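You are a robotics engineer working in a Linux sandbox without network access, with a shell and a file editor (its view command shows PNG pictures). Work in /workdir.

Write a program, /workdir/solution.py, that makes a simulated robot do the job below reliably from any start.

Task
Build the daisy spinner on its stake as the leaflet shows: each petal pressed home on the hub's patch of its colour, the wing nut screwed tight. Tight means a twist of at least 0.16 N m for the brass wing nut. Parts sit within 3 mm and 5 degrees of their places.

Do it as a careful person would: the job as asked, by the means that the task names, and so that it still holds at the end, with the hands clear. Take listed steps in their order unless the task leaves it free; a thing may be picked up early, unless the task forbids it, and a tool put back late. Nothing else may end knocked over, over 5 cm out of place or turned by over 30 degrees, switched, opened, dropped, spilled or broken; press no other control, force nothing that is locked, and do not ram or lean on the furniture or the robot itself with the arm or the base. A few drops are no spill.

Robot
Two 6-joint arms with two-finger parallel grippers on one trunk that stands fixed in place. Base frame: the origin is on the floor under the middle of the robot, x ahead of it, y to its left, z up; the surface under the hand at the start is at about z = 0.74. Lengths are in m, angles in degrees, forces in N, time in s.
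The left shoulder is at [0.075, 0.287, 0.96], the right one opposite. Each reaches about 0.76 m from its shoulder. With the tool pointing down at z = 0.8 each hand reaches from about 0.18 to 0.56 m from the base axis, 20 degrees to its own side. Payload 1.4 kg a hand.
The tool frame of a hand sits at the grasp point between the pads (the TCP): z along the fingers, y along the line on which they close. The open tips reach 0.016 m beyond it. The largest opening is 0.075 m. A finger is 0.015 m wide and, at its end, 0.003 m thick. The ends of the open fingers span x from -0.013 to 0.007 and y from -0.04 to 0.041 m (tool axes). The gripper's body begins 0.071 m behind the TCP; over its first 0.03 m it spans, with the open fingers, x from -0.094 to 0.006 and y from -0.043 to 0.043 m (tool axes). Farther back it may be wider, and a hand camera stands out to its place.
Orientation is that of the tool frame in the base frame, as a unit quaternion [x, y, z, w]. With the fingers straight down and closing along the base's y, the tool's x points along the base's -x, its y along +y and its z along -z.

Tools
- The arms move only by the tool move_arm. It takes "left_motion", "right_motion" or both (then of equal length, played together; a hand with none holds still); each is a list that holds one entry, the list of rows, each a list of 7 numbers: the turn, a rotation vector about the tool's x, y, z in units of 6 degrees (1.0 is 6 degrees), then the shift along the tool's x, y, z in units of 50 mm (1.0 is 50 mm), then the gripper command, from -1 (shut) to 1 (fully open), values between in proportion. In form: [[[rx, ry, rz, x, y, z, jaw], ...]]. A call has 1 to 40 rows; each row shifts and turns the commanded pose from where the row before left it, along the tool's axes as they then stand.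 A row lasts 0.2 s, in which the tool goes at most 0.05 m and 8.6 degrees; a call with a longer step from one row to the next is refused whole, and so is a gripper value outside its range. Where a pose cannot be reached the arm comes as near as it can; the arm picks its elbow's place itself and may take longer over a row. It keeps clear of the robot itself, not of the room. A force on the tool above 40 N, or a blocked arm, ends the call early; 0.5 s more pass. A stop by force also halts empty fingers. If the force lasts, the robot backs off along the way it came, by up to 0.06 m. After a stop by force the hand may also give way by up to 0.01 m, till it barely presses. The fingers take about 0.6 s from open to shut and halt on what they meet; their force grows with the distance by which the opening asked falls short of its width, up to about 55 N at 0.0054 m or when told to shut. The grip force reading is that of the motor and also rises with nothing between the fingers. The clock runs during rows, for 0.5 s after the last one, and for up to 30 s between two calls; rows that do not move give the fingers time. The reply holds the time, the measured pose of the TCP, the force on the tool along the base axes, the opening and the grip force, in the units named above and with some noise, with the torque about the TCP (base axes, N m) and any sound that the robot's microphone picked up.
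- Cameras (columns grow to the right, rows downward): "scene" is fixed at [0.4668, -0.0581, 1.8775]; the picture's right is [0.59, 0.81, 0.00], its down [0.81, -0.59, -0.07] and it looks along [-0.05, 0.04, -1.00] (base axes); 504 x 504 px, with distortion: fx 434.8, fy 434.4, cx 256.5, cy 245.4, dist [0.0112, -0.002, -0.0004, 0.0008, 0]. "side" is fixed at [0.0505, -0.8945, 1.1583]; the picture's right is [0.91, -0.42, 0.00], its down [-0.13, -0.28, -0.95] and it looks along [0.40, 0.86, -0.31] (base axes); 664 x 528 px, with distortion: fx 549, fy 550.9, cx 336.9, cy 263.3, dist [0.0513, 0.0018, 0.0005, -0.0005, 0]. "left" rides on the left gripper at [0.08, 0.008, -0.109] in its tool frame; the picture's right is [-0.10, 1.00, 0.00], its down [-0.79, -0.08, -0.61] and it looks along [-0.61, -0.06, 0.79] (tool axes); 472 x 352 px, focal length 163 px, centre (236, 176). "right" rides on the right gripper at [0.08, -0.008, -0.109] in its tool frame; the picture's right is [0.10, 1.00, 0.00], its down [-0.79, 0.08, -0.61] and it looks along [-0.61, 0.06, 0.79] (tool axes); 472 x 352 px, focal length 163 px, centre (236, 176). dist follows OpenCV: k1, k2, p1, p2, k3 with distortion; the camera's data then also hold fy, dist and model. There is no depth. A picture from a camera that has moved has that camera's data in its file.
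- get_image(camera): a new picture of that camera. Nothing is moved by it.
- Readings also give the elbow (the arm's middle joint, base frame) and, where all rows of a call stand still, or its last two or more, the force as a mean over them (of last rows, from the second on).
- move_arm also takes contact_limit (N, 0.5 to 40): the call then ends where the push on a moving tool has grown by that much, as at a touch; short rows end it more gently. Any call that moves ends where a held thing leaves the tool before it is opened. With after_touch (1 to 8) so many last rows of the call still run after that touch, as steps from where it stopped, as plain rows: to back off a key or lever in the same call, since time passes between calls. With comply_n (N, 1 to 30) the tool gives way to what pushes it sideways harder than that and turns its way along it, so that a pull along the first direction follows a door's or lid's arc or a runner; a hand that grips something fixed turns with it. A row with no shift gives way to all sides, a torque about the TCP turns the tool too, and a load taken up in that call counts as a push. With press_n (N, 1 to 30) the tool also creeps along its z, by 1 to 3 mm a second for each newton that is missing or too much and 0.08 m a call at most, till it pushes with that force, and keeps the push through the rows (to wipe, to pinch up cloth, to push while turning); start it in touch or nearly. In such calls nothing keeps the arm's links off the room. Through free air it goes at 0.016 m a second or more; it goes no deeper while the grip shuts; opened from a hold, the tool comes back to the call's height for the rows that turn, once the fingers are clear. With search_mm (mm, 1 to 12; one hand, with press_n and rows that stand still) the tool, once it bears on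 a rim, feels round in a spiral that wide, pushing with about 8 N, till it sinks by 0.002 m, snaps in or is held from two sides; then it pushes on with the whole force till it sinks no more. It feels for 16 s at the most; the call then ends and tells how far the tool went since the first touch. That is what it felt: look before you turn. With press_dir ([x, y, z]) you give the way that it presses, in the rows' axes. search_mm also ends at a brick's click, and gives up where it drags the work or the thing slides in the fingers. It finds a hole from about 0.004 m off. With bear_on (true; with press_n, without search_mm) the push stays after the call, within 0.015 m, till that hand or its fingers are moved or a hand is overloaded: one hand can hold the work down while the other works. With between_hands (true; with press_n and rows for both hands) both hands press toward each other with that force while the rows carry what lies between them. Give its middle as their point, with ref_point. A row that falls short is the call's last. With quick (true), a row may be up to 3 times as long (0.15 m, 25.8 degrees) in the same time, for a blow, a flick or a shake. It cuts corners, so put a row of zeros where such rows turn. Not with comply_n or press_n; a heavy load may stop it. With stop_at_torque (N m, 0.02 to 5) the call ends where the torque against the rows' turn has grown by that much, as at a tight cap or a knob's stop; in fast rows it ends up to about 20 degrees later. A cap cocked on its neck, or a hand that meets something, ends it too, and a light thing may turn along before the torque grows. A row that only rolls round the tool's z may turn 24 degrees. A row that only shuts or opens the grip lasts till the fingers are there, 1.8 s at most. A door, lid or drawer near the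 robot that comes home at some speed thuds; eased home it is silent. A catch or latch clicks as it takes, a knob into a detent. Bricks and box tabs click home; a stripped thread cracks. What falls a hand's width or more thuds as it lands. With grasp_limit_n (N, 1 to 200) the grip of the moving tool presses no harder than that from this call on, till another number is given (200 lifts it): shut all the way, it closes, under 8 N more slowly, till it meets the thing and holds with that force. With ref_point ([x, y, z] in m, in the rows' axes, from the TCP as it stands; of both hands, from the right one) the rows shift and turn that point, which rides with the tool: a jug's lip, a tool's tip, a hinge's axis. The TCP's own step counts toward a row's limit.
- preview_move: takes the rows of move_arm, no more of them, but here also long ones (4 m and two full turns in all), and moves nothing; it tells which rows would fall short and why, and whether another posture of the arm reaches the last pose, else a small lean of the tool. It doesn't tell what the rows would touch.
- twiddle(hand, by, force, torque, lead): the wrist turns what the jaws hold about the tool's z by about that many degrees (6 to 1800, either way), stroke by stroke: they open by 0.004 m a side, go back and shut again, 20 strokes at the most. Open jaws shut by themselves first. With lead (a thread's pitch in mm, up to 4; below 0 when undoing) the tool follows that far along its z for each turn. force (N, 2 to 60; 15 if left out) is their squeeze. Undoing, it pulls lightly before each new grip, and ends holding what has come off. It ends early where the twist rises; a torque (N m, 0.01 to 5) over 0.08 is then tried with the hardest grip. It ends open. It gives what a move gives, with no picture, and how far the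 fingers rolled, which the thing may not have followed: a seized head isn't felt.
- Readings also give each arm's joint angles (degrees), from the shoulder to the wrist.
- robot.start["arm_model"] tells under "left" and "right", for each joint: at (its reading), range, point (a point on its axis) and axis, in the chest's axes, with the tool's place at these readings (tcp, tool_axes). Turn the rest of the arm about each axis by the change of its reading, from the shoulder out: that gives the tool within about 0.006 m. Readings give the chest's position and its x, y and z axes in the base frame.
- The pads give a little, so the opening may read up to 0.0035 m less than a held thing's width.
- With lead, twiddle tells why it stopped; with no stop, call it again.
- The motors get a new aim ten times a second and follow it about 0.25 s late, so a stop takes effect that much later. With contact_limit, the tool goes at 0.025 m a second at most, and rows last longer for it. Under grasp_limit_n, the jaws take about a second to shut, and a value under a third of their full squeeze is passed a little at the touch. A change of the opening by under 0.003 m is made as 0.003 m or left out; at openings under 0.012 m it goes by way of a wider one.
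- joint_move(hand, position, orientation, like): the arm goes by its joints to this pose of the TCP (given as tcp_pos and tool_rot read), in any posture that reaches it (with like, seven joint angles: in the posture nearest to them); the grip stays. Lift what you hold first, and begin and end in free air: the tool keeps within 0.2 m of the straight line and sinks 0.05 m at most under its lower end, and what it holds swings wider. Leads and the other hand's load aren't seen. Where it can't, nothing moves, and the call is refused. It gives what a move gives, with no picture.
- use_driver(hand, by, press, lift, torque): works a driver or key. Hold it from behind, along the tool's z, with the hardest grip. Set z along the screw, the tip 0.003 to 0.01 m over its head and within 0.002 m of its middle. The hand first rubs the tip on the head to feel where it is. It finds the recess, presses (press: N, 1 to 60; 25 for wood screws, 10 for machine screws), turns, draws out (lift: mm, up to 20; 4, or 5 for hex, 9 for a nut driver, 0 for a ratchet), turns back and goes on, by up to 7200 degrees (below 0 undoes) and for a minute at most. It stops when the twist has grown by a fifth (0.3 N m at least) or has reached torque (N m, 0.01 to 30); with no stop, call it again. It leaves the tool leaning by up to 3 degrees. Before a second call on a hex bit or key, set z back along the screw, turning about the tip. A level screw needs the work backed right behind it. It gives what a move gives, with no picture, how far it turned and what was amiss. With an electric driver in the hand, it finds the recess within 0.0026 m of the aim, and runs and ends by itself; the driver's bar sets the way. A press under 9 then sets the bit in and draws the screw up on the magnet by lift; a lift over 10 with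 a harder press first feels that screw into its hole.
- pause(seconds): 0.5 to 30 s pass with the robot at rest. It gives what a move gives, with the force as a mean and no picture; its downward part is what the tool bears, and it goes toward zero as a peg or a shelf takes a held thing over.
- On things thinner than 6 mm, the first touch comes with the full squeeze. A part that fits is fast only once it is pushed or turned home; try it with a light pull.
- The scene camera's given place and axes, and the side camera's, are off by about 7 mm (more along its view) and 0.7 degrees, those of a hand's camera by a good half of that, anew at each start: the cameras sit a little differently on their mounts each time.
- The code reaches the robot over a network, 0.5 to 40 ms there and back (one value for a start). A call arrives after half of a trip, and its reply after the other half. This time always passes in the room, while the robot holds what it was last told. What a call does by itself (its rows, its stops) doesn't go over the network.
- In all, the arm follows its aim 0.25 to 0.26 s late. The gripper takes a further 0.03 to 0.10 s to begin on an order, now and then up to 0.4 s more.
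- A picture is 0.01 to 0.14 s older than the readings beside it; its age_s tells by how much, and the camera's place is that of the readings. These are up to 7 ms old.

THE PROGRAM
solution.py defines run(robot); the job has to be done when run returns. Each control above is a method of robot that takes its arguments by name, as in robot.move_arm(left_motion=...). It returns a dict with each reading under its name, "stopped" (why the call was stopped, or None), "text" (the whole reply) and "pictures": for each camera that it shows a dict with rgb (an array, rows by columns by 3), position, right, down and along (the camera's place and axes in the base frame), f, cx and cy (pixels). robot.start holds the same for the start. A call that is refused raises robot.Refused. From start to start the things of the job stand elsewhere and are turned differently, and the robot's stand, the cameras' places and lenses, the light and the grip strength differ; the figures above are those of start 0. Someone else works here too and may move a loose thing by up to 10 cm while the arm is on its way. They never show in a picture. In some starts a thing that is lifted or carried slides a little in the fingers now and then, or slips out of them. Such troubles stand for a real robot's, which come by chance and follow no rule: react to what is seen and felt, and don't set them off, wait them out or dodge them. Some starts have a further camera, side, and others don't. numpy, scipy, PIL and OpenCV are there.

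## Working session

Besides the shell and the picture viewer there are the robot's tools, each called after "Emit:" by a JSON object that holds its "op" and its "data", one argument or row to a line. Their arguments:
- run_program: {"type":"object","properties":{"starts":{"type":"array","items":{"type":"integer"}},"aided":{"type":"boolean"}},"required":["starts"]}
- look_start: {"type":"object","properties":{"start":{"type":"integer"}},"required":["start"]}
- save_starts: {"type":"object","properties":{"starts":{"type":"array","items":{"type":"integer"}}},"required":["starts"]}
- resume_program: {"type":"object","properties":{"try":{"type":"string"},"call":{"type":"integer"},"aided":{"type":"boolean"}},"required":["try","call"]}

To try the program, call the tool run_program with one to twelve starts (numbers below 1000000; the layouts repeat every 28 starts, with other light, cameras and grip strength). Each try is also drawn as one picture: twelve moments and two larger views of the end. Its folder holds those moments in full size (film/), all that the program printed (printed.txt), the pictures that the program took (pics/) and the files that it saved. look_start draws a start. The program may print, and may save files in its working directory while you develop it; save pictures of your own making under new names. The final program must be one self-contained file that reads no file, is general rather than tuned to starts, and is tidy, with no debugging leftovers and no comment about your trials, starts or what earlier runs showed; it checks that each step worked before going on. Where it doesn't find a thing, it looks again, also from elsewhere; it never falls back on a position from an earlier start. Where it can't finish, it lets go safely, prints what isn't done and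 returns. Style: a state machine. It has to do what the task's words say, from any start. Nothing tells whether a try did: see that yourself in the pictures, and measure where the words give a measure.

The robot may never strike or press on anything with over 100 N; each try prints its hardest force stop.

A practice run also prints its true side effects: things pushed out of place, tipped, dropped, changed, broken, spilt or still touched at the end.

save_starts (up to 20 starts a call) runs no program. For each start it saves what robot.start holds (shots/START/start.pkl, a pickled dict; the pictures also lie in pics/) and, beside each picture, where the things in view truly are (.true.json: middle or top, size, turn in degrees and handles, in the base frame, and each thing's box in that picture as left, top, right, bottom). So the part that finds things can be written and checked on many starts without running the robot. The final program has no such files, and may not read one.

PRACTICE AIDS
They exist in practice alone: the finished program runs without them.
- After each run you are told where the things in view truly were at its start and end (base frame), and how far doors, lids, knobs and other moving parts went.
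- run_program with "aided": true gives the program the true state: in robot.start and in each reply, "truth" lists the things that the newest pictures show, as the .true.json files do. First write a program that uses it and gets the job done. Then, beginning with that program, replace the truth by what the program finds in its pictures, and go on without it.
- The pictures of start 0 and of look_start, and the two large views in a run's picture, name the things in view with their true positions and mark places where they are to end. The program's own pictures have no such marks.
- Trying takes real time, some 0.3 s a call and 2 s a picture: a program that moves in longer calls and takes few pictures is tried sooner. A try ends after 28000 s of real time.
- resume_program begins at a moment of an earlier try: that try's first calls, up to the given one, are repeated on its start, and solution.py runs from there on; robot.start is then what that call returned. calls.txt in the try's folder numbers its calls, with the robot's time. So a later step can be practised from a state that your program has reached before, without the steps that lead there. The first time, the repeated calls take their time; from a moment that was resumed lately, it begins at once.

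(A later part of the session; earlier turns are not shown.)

View /workdir/view/a.png

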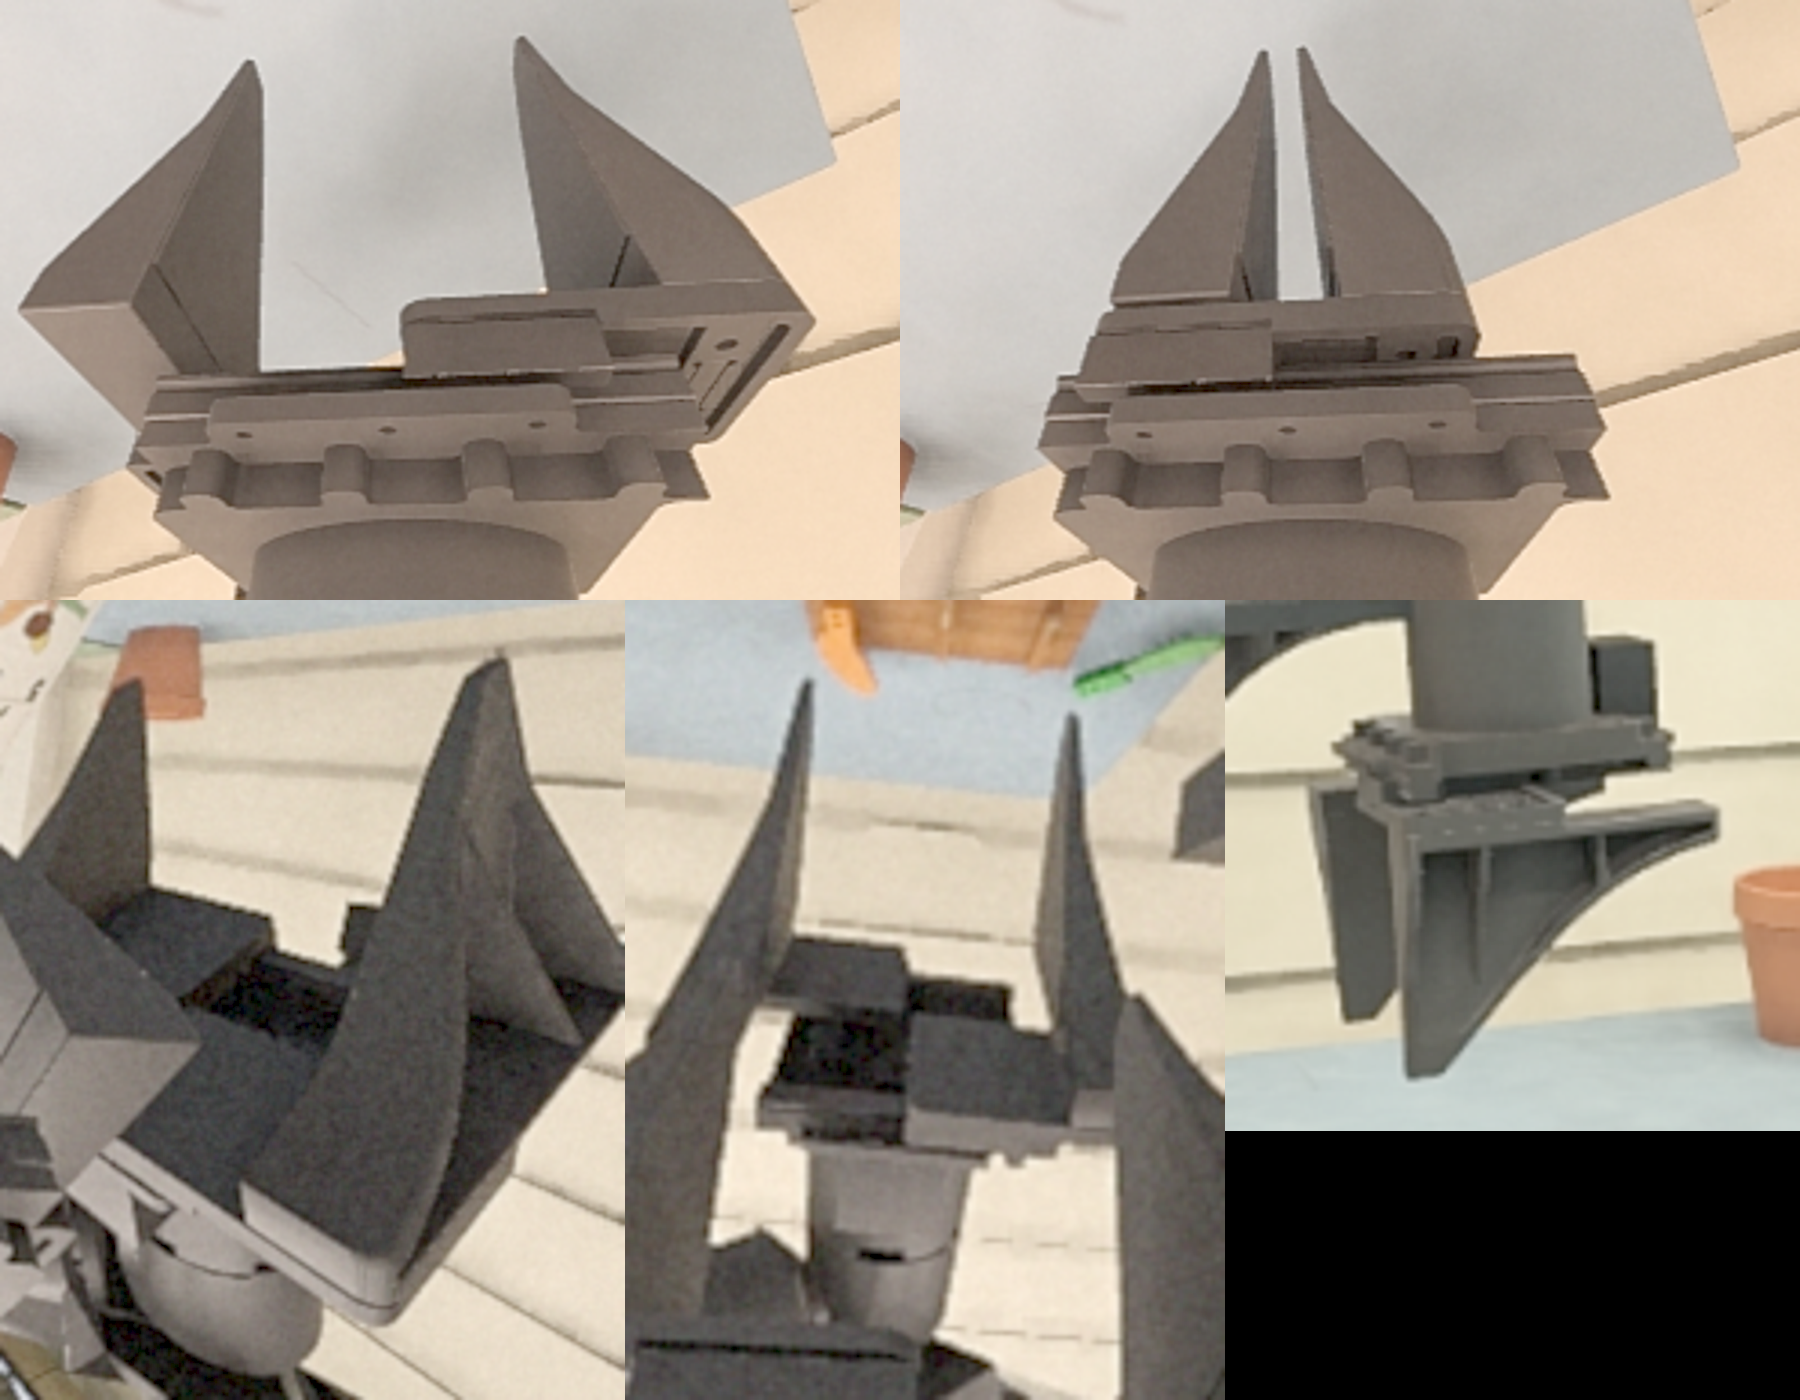

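```bash
cd /workdir; ls; ls src dev runs; wc -l src/* dev/*.py
```

```text
dev
pics
runs
shots
solution.py
src
start0
view
dev:
c1.py
c2.py
calerr.py
calerr2.py
calerr3.py
calhub.py
calpetal.py
crops.py
err.pkl
fit0.py
fric.py
kin0.py
mont.py
petal.pkl
probe.py
shapes.py
showlog.py
stake.pkl
t1.py
th1.pkl

runs:
003_start1
004_start1
005_start1
006_start3
006_start34
006_start6
007_start1

src:
a_geom.py
b_kin.py
   95 src/a_geom.py
   66 src/b_kin.py
   30 dev/c1.py
   26 dev/c2.py
   30 dev/calerr.py
    5 dev/calerr2.py
   45 dev/calerr3.py
   25 dev/calhub.py
   41 dev/calpetal.py
    9 dev/crops.py
  104 dev/fit0.py
   20 dev/fric.py
   29 dev/kin0.py
   11 dev/mont.py
   70 dev/probe.py
   38 dev/shapes.py
    8 dev/showlog.py
   17 dev/t1.py
  669 total
```

```bash
cd /workdir; cat src/a_geom.py src/b_kin.py dev/probe.py
```

```text
import math

import cv2
import numpy as np
from scipy import ndimage
from scipy.spatial import ConvexHull
from scipy.spatial.transform import Rotation

# ---------------------------------------------------------------- geometry

MM = 0.001
DEG = math.pi / 180
X, Y, Z = np.eye(3)


def unit(v):
    v = np.asarray(v, float)
    return v / (np.linalg.norm(v, axis=-1, keepdims=True) + 1e-12)


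def rot(vector):
    return cv2.Rodrigues(np.asarray(vector, float))[0]


def rotvec(R):
    return Rotation.from_matrix(R).as_rotvec()


def wrap(angle):
    return (angle + math.pi) % (2 * math.pi) - math.pi


def pose(R=None, p=(0, 0, 0)):
    T = np.eye(4)
    if R is not None:
        T[:3, :3] = R
    T[:3, 3] = p
    return T


def shift(x=0.0, y=0.0, z=0.0):
    return pose(None, (x, y, z))


def turn(axis, angle):
    return pose(rot(np.asarray(axis, float) * angle))


def inv(T):
    return pose(T[:3, :3].T, -T[:3, :3].T @ T[:3, 3])


def apply(T, points):
    return np.asarray(points, float) @ T[:3, :3].T + T[:3, 3]


def twist(T):
    """A small pose as six numbers: rotation vector, then shift."""
    return np.r_[rotvec(T[:3, :3]), T[:3, 3]]


def untwist(v):
    return pose(rot(v[:3]), v[3:])


def between(A, B, s):
    R = A[:3, :3] @ rot(s * rotvec(A[:3, :3].T @ B[:3, :3]))
    return pose(R, (1 - s) * A[:3, 3] + s * B[:3, 3])


def gap(A, B):
    """Distance and angle between two poses."""
    return (float(np.linalg.norm(A[:3, 3] - B[:3, 3])),
            float(np.linalg.norm(rotvec(A[:3, :3].T @ B[:3, :3]))))


def angle_between(a, b):
    return math.acos(float(np.clip(unit(a) @ unit(b), -1, 1)))


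def heading(v):
    return math.atan2(v[1], v[0])


def frame(z, x, p=(0, 0, 0)):
    """The pose at p with this z axis and its x axis as near to x as can be."""
    z = unit(z)
    x = unit(np.asarray(x, float) - z * (z @ x))
    return pose(np.column_stack([x, np.cross(z, x), z]), p)


def cross_matrix(v):
    return np.array([[0, -v[2], v[1]], [v[2], 0, -v[0]], [-v[1], v[0], 0]])


# -------------------------------------------------------------- kinematics
# Joints here: turret, shoulder, elbow, wrist pitch, wrist swing, roll; all
# zero with the upper arm upright and the forearm and tool pointing ahead.

SIDES = {'left': 1, 'right': -1}
TURRET = np.array([0.06, 0.3, 0.96])
SHOULDER_OUT, UPPER_ARM, FOREARM, WRIST = 0.02, 0.264, (0.245, 0.06), 0.074
WRIST_TO_TCP = np.array([0.044, 0.0, 0.1663])
TOOL_AT_ZERO = np.array([[0.0, 0, 1], [0, 1, 0], [-1, 0, 0]])
LOW = np.radians([-145, -85, -66, -85, -80, -115])
HIGH = np.radians([145, 115, 82, 85, 80, 115])


def links(side, q):
    """Each joint's place and axis, and the tool's pose."""
    R = rot(Z * q[0])
    places = [TURRET * (1, SIDES[side], 1)]
    axes = [Z, R[:, 1], R[:, 1], R[:, 1]]
    places.append(places[-1] + R[:, 0] * SHOULDER_OUT)
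    for angle, link in zip(q[1:4], ((0, 0, UPPER_ARM), (FOREARM[0], 0, FOREARM[1]), (WRIST, 0, 0))):
        R = R @ rot(Y * angle)
        places.append(places[-1] + R @ link)
    axes.append(R[:, 2])
    R = R @ rot(Z * q[4])
    axes.append(R[:, 0])
    places.append(places[-1])
    R = R @ rot(X * q[5]) @ TOOL_AT_ZERO
    return np.array(places), np.array(axes), pose(R, places[-1] + R @ WRIST_TO_TCP)


def forward(side, q):
    return links(side, q)[2]


def inverse(side, T):
    """The joints for a tool pose, or None if it is beyond the arm's length."""
    w = T[:3, 3] - T[:3, :3] @ WRIST_TO_TCP - TURRET * (1, SIDES[side], 1)
    turret = heading(w)
    M = rot(-Z * turret) @ T[:3, :3] @ TOOL_AT_ZERO.T
    swing = math.asin(min(1.0, max(-1.0, M[1, 0])))
    pitch = math.atan2(-M[2, 0], M[0, 0])
    roll = math.atan2(-M[1, 2], M[1, 1])
    out = math.hypot(w[0], w[1]) - SHOULDER_OUT - WRIST * math.cos(pitch)
    up = w[2] + WRIST * math.sin(pitch)
    fore = math.hypot(*FOREARM)
    c = (out * out + up * up - UPPER_ARM ** 2 - fore ** 2) / (2 * UPPER_ARM * fore)
    if abs(c) > 1:
        return None
    bend = math.acos(c)
    shoulder = math.atan2(out, up) - math.atan2(fore * math.sin(bend), UPPER_ARM + fore * c)
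    elbow = bend - math.atan2(*FOREARM)
    return np.array([turret, shoulder, elbow, wrap(pitch - shoulder - elbow), swing, roll])


def room(q):
    """How far the joints are from their nearest limit."""
    return -1.0 if q is None else float(min((q - LOW).min(), (HIGH - q).min()))


def jacobian(side, q):
    """Turn and shift of the tool, in its own axes, for a turn of each joint."""
    places, axes, T = links(side, q)
    R = T[:3, :3]
    return np.vstack([(axes @ R).T, (np.cross(axes, T[:3, 3] - places) @ R).T])


"""dev helpers: a simple logged robot"""
import pickle, time, sys
exec(open('/workdir/src/a_geom.py').read()); exec(open('/workdir/src/b_kin.py').read())
np.set_printoptions(precision=4, suppress=True, linewidth=170)
CAM = {s: None for s in SIDES}
def tool(r, s): return pose(Rotation.from_quat(r[s+'_tool_rot']).as_matrix(), r[s+'_tcp_pos'])
def campose(p): 
    R=np.column_stack([p['right'],p['down'],p['along']]); u,_,v=np.linalg.svd(R); return pose(u@v, p['position'])
def joints(r,s):
    j=np.radians(r[s+'_joint angles']); k=SIDES[s]
    return np.array([-k*j[0], j[1], j[3]-90*DEG, j[4], k*(j[5]-90*DEG), -k*j[6]])
class P:
    def __init__(s, robot, cmd=None):
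        s.r=robot; s.last=robot.start; s.log=[('start',{},robot.start)]
        s.cmd={h:tool(robot.start,h) for h in SIDES}; s.jaw={h:1.0 for h in SIDES}
    def call(s,name,**k):
        r=getattr(s.r,name)(**k); s.log.append((name,dict(k,_cmd=dict(s.cmd)),r))
        if 'left_tcp_pos' in r: s.last=r
        if r.get('stopped'): print('STOPPED',name,r['stopped'])
        return r
    def save(s): pickle.dump(s.log,open('log.pkl','wb'))
    def rows(s,h,poses,jaw=None):
        if jaw is not None: s.jaw[h]=jaw
        out=[]; c=s.cmd[h]
        for T in poses:
            d=twist(inv(c)@T); out.append([float(v) for v in np.r_[d[:3]/(6*DEG), d[3:]/0.05, s.jaw[h]]]); c=T
        s.cmd[h]=c; return out
    def play(s,h,poses,jaw=None,**k):
        for i in range(0,len(poses),40):
            r=s.call('move_arm',**{h+'_motion':[s.rows(h,poses[i:i+40],jaw)]},**k)
        return r
    def line(s,h,T,step=0.04,jaw=None,still=0,**k):
        d,a=gap(s.cmd[h],T); n=max(1,math.ceil(max(d/step,a/(8*DEG)*0.045/max(step,0.02))))
        return s.play(h,[between(s.cmd[h],T,(i+1)/n) for i in range(n)]+[T]*still,jaw,**k)
    def jline(s,h,T,jaw=None,**k):
        q0=inverse(h,s.cmd[h]); q1=inverse(h,T); assert room(q1)>-0.03,(q1,)
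        n=1
        while True:
            Ts=[forward(h,q0+(q1-q0)*i/n) for i in range(n+1)]
            g=np.array([gap(a,b) for a,b in zip(Ts,Ts[1:])]).max(0)
            if g[0]<0.048 and g[1]<8.4*DEG: break
            n+=1
        return s.play(h,Ts[1:],jaw,**k)
    def pic(s,c): return s.call('get_image',camera=c)
    def T(s,h): return tool(s.last,h)
    def cam_in_tool(s,h): return inv(tool(s.r.start,h))@campose(s.r.start['pictures'][h])
def down(yaw,pitch=0,p=(0,0,0),roll=0):
    """tool pointing down, body toward yaw, fingers pitched toward yaw"""
    return pose(rot(Z*yaw)@rot(X*roll)@rot(-Y*pitch)@np.diag([-1.,1,-1]),p)
TC={'left':untwist(np.array([-0.49652,-0.54729,1.60164,0.08005,0.00788,-0.10922])),'right':untwist(np.array([-0.53354,-0.48369,1.41554,0.08018,-0.00783,-0.10872]))}
def jpath(h,A,B):
    q0=inverse(h,A); q1=inverse(h,B); n=1
    while True:
        Ts=[forward(h,q0+(q1-q0)*i/n) for i in range(n+1)]
        g=np.array([gap(a,b) for a,b in zip(Ts,Ts[1:])]).max(0)
        if g[0]<0.048 and g[1]<8.4*DEG: return Ts[1:]
        n+=1
def feasible(p,h,Ts):
    c=p.cmd[h]; j=p.jaw[h]; rows=p.rows(h,Ts); p.cmd[h]=c
    if len(rows)>40: return False
    r=p.r.preview_move(**{h+'_motion':[rows]}); return 'fall short' not in r['text']
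def qmeas(r,h):
    q=joints(r,h); T=tool(r,h); ch=np.array(r['chest position'])-[0,0,0.96]
    J=jacobian(h,q); e=twist(inv(forward(h,q))@T); w=np.r_[[1/0.0008]*3,[1/0.0002]*3]
    A=np.vstack([J*w[:,None],np.eye(6)/0.0007]); return q+np.linalg.lstsq(A,np.r_[e*w,np.zeros(6)],rcond=None)[0]
def go(p,h,T,jaw=None,still=0):
    if room(inverse(h,T))<-0.03: print('no ik',T[:3,3]); return False
    Ts=jpath(h,p.cmd[h],T)
    if not feasible(p,h,Ts): print('infeasible',T[:3,3]); return False
    p.play(h,Ts+[T]*still,jaw); return True
```

```bash
cd /workdir; cat dev/fit0.py dev/shapes.py; cat solution.py
```

```text
"""dev: generic gradient edge fitter for shape calibration"""
exec(open('/workdir/dev/probe.py').read())
from scipy.optimize import least_squares
from PIL import Image, ImageDraw
def ring(r,z,n=24,c=(0,0),ph=0):
    a=np.arange(n)*2*np.pi/n+ph; return np.column_stack([c[0]+r*np.cos(a),c[1]+r*np.sin(a),np.full(n,z)])
def rect(x0,x1,y0,y1,z): return np.array([[x0,y0,z],[x1,y0,z],[x1,y1,z],[x0,y1,z]],float)
class M:
    def __init__(s,counts=None): s.planes=[]; s.E=[]; s.counts=counts
    def loft(s,A,B,tag='',edges=True):
        c=np.vstack([A,B]).mean(0); n=len(A)
        def out(nv,p): nv=unit(nv); return nv*np.sign(np.sum(nv*(p-c),-1,keepdims=True))
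        def capn(Q): return out(np.cross(Q-Q.mean(0),np.roll(Q,-1,0)-Q.mean(0)).sum(0),Q.mean(0))
        A2,B2=np.roll(A,-1,0),np.roll(B,-1,0)
        S=out(np.cross(B2-A,B-A2),(A+B+A2+B2)/4); na,nb=capn(A),capn(B)
        N=np.vstack([S,na,nb]); s.planes.append(np.column_stack([N,(N@np.vstack([A,B]).T).max(1)]))
        if edges:
          for i in range(n):
            s.E+=[(A[i],A2[i],S[i],na,tag),(B[i],B2[i],S[i],nb,tag),(A[i],B[i],S[i],S[i-1],tag)]
    def box(s,x0,x1,y0,y1,z0,z1,tag=''): s.loft(rect(x0,x1,y0,y1,z0),rect(x0,x1,y0,y1,z1),tag)
    def cyl(s,r0,r1,z0,z1,n=24,c=(0,0),tag=''): s.loft(ring(r0,z0,n,c),ring(r1,z1,n,c),tag)
    def mark(s,Q,nv,tag='',closed=True):
        for i in range(len(Q)-(0 if closed else 1)): s.E.append((Q[i],Q[(i+1)%len(Q)],np.array(nv,float),np.array(nv,float),'m'+tag))
    def done(s,sp=1.5):
        if s.counts is None: s.counts=[max(1,round(np.linalg.norm(e[1]-e[0])/sp)) for e in s.E]
        idx=np.repeat(np.arange(len(s.E)),s.counts); t=np.concatenate([(np.arange(k)+.5)/k for k in s.counts])[:,None]
        a,b,s.n1,s.n2=[np.array([e[j] for e in s.E])[idx] for j in range(4)]
        s.P=(a+(b-a)*t)*MM; s.D=unit(b-a); s.tag=np.array([e[4] for e in s.E])[idx]
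        s.painted=np.char.startswith(s.tag,'m'); s.sharp=np.sum(s.n1*s.n2,1)<0.6
        s.start=np.cumsum([0]+[len(p) for p in s.planes])[:-1]; s.pl=np.vstack(s.planes)*[1,1,1,MM]
        return s
    def hidden(s,eye,P,eps=0.0004):
        d=P-eye; L=np.linalg.norm(d,axis=1); d=d/L[:,None]
        den=d@s.pl[:,:3].T; num=s.pl[:,3]-0.00005-s.pl[:,:3]@eye
        t=num/np.where(abs(den)<1e-9,1e-9,den)
        tin=np.maximum.reduceat(np.where(den<0,t,-1),s.start,axis=1); tout=np.minimum.reduceat(np.where(den>=0,t,9),s.start,axis=1)
        return ((tin<tout)&(tin<L[:,None]-eps)).any(1)
    def visible(s,T):
        eye=inv(T)[:3,3]; v=unit(eye-s.P); f1=np.sum(v*s.n1,1); f2=np.sum(v*s.n2,1)
        k=((f1>0)!=(f2>0))|((f1>0.15)&(f2>0.15)&(s.sharp|s.painted)); k=np.flatnonzero(k)
        return k[~s.hidden(eye,s.P[k])]
F,CX,CY=163.2,235.5,175.5
def proj(Pc): return np.column_stack([F*Pc[:,0]/Pc[:,2]+CX,F*Pc[:,1]/Pc[:,2]+CY])
def match(m,T,img,L=3,occ=None,thr=6):
    k=m.visible(T); Pc=apply(T,m.P[k]); k=k[Pc[:,2]>0.01]; Pc=apply(T,m.P[k]); uv=proj(Pc); t=unit(proj(Pc+1e-4*m.D[k]@T[:3,:3].T)-uv); n=t[:,::-1]*[1,-1]
    ok=(uv[:,0]>3)&(uv[:,0]<468)&(uv[:,1]>3)&(uv[:,1]<348)
    if occ is not None: ok&=~occ[np.clip(uv[:,1].round().astype(int),0,351),np.clip(uv[:,0].round().astype(int),0,471)]
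    k,uv,t,n=k[ok],uv[ok],t[ok],n[ok]
    if len(k)==0: return k,uv,n,np.zeros(0)
    s=np.arange(-L-1,L+1.01,0.25); pr=0
    for o in (-0.7,0,0.7):
        Q=(uv[:,None]+s[None,:,None]*n[:,None]+o*t[:,None]).astype(np.float32); pr=pr+cv2.remap(img,Q[...,0],Q[...,1],cv2.INTER_CUBIC,borderMode=cv2.BORDER_REPLICATE)/3
    g=np.linalg.norm(ndimage.gaussian_filter1d(pr,2.0,axis=1,order=1),axis=2)*4
    pk=(g[:,1:-1]>=g[:,:-2])&(g[:,1:-1]>g[:,2:])&(abs(s[1:-1])<=L)
    sc=np.where(pk&(g[:,1:-1]>thr),np.sqrt(g[:,1:-1])*np.exp(-0.5*(s[1:-1]/(0.5*L))**2),0); j=sc.argmax(1)+1; r=np.arange(len(k))
    a,b,c=g[r,j-1],g[r,j],g[r,j+1]; off=s[j]+0.25*0.5*(a-c)/(a-2*b+c-1e-9); ok=sc.max(1)>0
    return k[ok],(uv+off[:,None]*n)[ok],n[ok],np.minimum(1,b[ok]/30)
def resid(m,T,c): return np.sum((proj(apply(T,m.P[c[0]]))-c[1])*c[2],1)
def fitpose(m,T,img,Ls=(6,4,3,2,2,1.5),occ=None):
    for L in Ls:
        c=match(m,T,img,L,occ)
        x=least_squares(lambda x:resid(m,T@untwist(x*1e-3),c)*c[3],np.zeros(6),loss='cauchy',f_scale=L/5).x; T=T@untwist(x*1e-3)
    r=resid(m,T,c); return T,np.median(abs(r)),len(r)
def draw(m,T,rgb,size=480,half=None):
    k=m.visible(T); uv=proj(apply(T,m.P[k])); u2=np.clip(uv,0,[471,351]); c=(u2.max(0)+u2.min(0))/2; h=half or (u2.max(0)-u2.min(0)).max()/2+6; sc=size/2/h
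    A=np.array([[sc,0,-(c[0]-h)*sc],[0,sc,-(c[1]-h)*sc]]); im=cv2.warpAffine(rgb,A,(size,size),flags=cv2.INTER_CUBIC)
    for p in uv@A[:,:2].T+A[:,2]:
        if abs(p).max()<5000: cv2.circle(im,(int(p[0]*16),int(p[1]*16)),16,(0,255,255),-1,cv2.LINE_AA,4)
    return im
def tile(ims,cols,f='view/a.png'):
    ims=ims+[ims[0]*0]*(-len(ims)%cols); Image.fromarray(np.vstack([np.hstack(ims[i:i+cols]) for i in range(0,len(ims),cols)])).save(f)
def pics(run):
    import glob,json
    L=pickle.load(open(run+'/log.pkl','rb')); out=[]; last=L[0][2]
    fs=sorted(f for f in glob.glob(run+'/pics/*.png') if not f.split('/')[-1].startswith('000'))
    for n,k,r in L[1:]:
        if 'left_tcp_pos' in r: last=r
        for c,p in r['pictures'].items():
            out.append(dict(p,cam=c,reading=last,C=campose(p),img=p['rgb'].astype(np.float32),num=int(fs[len(out)].split('/')[-1].split('_')[0]),truth={t['name']:t for t in r.get('truth',[])}))
    return {p['num']:p for p in out}
def gripmask(p):
    g=(p['rgb'].max(2)<115)&(p['rgb'].max(2).astype(int)-p['rgb'].min(2)<32); g[:140]=0
    g=ndimage.binary_opening(g,iterations=1); l,_=ndimage.label(g); return ndimage.binary_dilation(l==l[340,236],iterations=3)
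def bundle(build,par,views,free=None,Ls=(3,2,1.5,1.5,1.2),verbose=True):
    """views: list of [T,img,occ]; par: dict"""
    names=free or list(par)
    for L in Ls:
        m=build(par,None); cs=[match(m,v[0],v[1],L,v[2]) for v in views]
        dm=[]
        for n in names: dm.append(build({**par,n:par[n]+0.01},m.counts))
        for it in range(3):
            m=build(par,m.counts); dm=[build({**par,n:par[n]+0.01},m.counts) for n in names]
            K=len(names); N=K+6*len(views); H=np.eye(N)*1e-3; H[:K,:K]+=np.eye(K)*0.05; g=np.zeros(N); rs=[]
            for i,(v,c) in enumerate(zip(views,cs)):
                r=resid(m,v[0],c); J=np.zeros((len(r),N)); rs.append(r)
                for a,d in enumerate(dm): J[:,a]=(resid(d,v[0],c)-r)/0.01
                for a in range(6): J[:,K+6*i+a]=(resid(m,v[0]@untwist(np.eye(6)[a]*1e-5),c)-r)/1e-2
                w=c[3]/(1+(r/(L/4))**2); H+=J.T@(J*w[:,None]); g+=J.T@(w*r)
            x=-np.linalg.solve(H,g)
            for a,n in enumerate(names): par[n]+=x[a]
            for i,v in enumerate(views): v[0]=v[0]@untwist(x[K+6*i:K+6*i+6]*1e-3)
    sd=np.sqrt(np.diag(np.linalg.inv(H)))*0.3
    if verbose: print(' '.join(f'{n}={par[n]:.2f}({sd[a]:.2f})' for a,n in enumerate(names))); print('med res',[round(float(np.median(abs(r))),2) for r in rs])
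    return build(par,None)
exec(open('/workdir/dev/fit0.py').read())
HUBP=dict(R=44,t=12,rb=12,h=24,rh=4,p1=23.5,p2=34.5,rp=2.5,hp=8,a0=16.5,a1=42.5,w=8)
def bhub(p,counts):
    m=M(counts); m.cyl(p['R'],p['R'],0,p['t'],64); m.cyl(p['rb'],p['rb'],p['t'],p['h'],32); m.mark(ring(p['rh'],p['h'],16),Z)
    for k in range(6):
        R=rot(Z*k*60*DEG); m.mark(rect(p['a0'],p['a1'],-p['w'],p['w'],p['t'])@R.T,Z)
        for r in (p['p1'],p['p2']): m.cyl(p['rp'],p['rp'],p['t'],p['t']+p['hp'],12,(R@X*r)[:2])
    return m.done()
def search(m,T,p,rad=16,scales=(0.94,1,1.06)):
    img=p['img']; G=np.sqrt(sum(np.sum(cv2.Sobel(cv2.GaussianBlur(img,(0,0),1),-1,a,1-a)**2,2) for a in (0,1))); G=np.minimum(G,200)
    k=m.visible(T); P=apply(T,m.P[k]); best=(0,T)
    for s in scales:
      for dx in range(-rad,rad+1,2):
        for dy in range(-rad,rad+1,2):
          D=pose(rot([dy/F,dx/F,0]))@pose(None,T[:3,3]*(s-1)); u=proj(apply(D,P)).round().astype(int); ok=(u>=0).all(1)&(u<[472,352]).all(1); v=G[u[ok,1],u[ok,0]].mean() if ok.any() else 0
          if v>best[0]: best=(v,D@T)
    return best[1]
def truecam(p,x):
    h=p['cam']; q=inverse(h,p['C']@inv(TC[h]))
    return shift(*x[6:9])@forward(h,q+x[:6])@TC[h]@untwist(x[9:15])
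SIG=np.r_[np.radians([.7,.7,.7,3,3,3]),[0.015]*3,np.radians([.5]*3),[0.004]*3]
def calarm(obs):
    """obs: (pic, T cam<-obj, world pose, weight)"""
    def res(x): return np.r_[np.ravel([twist(inv(T)@inv(truecam(p,x*SIG))@W)/np.r_[[0.4*DEG]*3,[0.001]*3]*w for p,T,W,w in obs]),x]
    s=least_squares(res,np.zeros(15),loss='soft_l1'); return s.x*SIG, s.fun[:-15].reshape(-1,6)
def allpics():
    PP={}
    for k,run in ((0,'runs/005_start1'),(1000,'runs/007_start1')):
        for n,p in pics(run).items():
            if p['cam'] in SIDES and inverse(p['cam'],p['C']@inv(TC[p['cam']])) is not None: PP[n+k]=p
    return PP
def back(p,x,uv,z):
    C=truecam(p,x); d=C[:3,:3]@[(uv[0]-CX)/F,(uv[1]-CY)/F,1]; return C[:3,3]+d*(z-C[2,3])/d[2]
def tri(obs):
    A=0;b=0
    for p,x,uv in obs:
        C=truecam(p,x); d=unit(C[:3,:3]@[(uv[0]-CX)/F,(uv[1]-CY)/F,1]); Q=np.eye(3)-np.outer(d,d); A=A+Q; b=b+Q@C[:3,3]
    return np.linalg.solve(A,b)
exec(open('/workdir/dev/probe.py').read())
def run(robot):
    p=P(robot); rng=np.random.default_rng(1); h='left'
    go(p,'right',down(-30*DEG,0,(0.28,-0.42,0.95)))
    T0=down(-30*DEG,15*DEG,(0.47,0.12,0.86)); go(p,h,T0); q0=inverse(h,T0)
    d=0
    for s in [1]*10+[-1]*20+[1]*20:
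        d+=s*0.15; r=p.play(h,[forward(h,q0+d*DEG*np.array([1,-1,1,1,1,1]))]); print('stair %.2f'%d,(np.degrees(qmeas(r,h)-q0)*[1,-1,1,1,1,1]).round(2),r['left_wrist_force'])
    D=np.radians([0.27,0.8,0.55,0.4,0.45,0.45])
    for k in range(10):
        T=T0@untwist(np.r_[rng.normal(0,0.5,3)*DEG,rng.normal(0,1.5,3)*MM]); qd=inverse(h,T); o=[]
        for it in range(4):
            qm=qmeas(p.last,h); qc=inverse(h,p.cmd[h]); dq=qd-qm
            new=np.where(abs(dq)>0.04*DEG,qd+np.sign(dq)*D,qc) if it==0 else np.where(abs(dq)>0.04*DEG,np.where(np.sign(dq)==np.sign(qc-qm),qc+dq,qd+np.sign(dq)*D*0.8),qc)
            r=p.play(h,[forward(h,new)]); o.append((twist(inv(T)@tool(r,h))[3:]*1000).round(1))
        print('S1',*o)
    for k in range(8):
        T=T0@untwist(np.r_[rng.normal(0,0.5,3)*DEG,rng.normal(0,1.5,3)*MM]); qd=inverse(h,T)
        amp=[1.8,1.8,-1.6,-1.6,1.4,1.4,-1.25,-1.25,1.1,1.1,-1.0,-1.0,0] if k%2 else [2.5,-2.3,2.1,-1.9,1.7,-1.5,1.3,-1.1,0.9,0]
        r=p.play(h,[forward(h,qd+a*D*[1,-1,1,1,1,1]) for a in amp]); print('S2',k%2,(twist(inv(T)@tool(r,h))[3:]*1000).round(1),np.degrees(qmeas(r,h)-qd).round(2))
    # stake close-ups
    ax=np.array([0.473,0.05])
    for yaw,pitch,back,z in [(-30,12,0.0,0.86),(-30,35,0.0,0.855),(-110,0,0.0,0.86),(-100,15,0.04,0.86),(60,10,0.0,0.86),(-150,0,0.01,0.86),(-140,20,0.06,0.86),(0,50,0.0,0.86)]:
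        T=down(yaw*DEG,pitch*DEG,(ax[0]+back*math.cos(yaw*DEG),ax[1]+back*math.sin(yaw*DEG),z))
        if go(p,h,shift(z=0.03)@T) and go(p,h,T,still=1): p.pic(h)
        go(p,h,shift(z=0.03)@p.cmd[h])
    # fingers over free table
    for hh,sg in SIDES.items():
        go(p,hh,down(sg*60*DEG,0,(0.3,sg*0.55,0.9))); go(p,hh,down(sg*60*DEG,0,(0.3,sg*0.55,0.8)))
        for jaw in (1,0.5,0,-0.5,-0.8,-1,1):
            r=p.play(hh,[p.cmd[hh]]*4,jaw); p.pic(hh); print(hh,jaw,r[hh+'_gripper_width'],r[hh+'_grip_force'])
        go(p,hh,down(sg*60*DEG,0,(0.3,sg*0.55,0.9)))
    # one hand looks at the other
    A=down(-90*DEG,30*DEG,(0.36,0.03,0.92))
    go(p,'left',A)
    for yaw,pitch,pos in [(90,60,(0.36,-0.06,0.99)),(45,50,(0.33,-0.07,0.95)),(130,50,(0.42,-0.07,0.95)),(20,60,(0.40,-0.1,0.93))]:
        if go(p,'right',down(yaw*DEG,pitch*DEG,pos),still=1): p.pic('right'); p.pic('left')
    p.pic('side')
    p.save()
```

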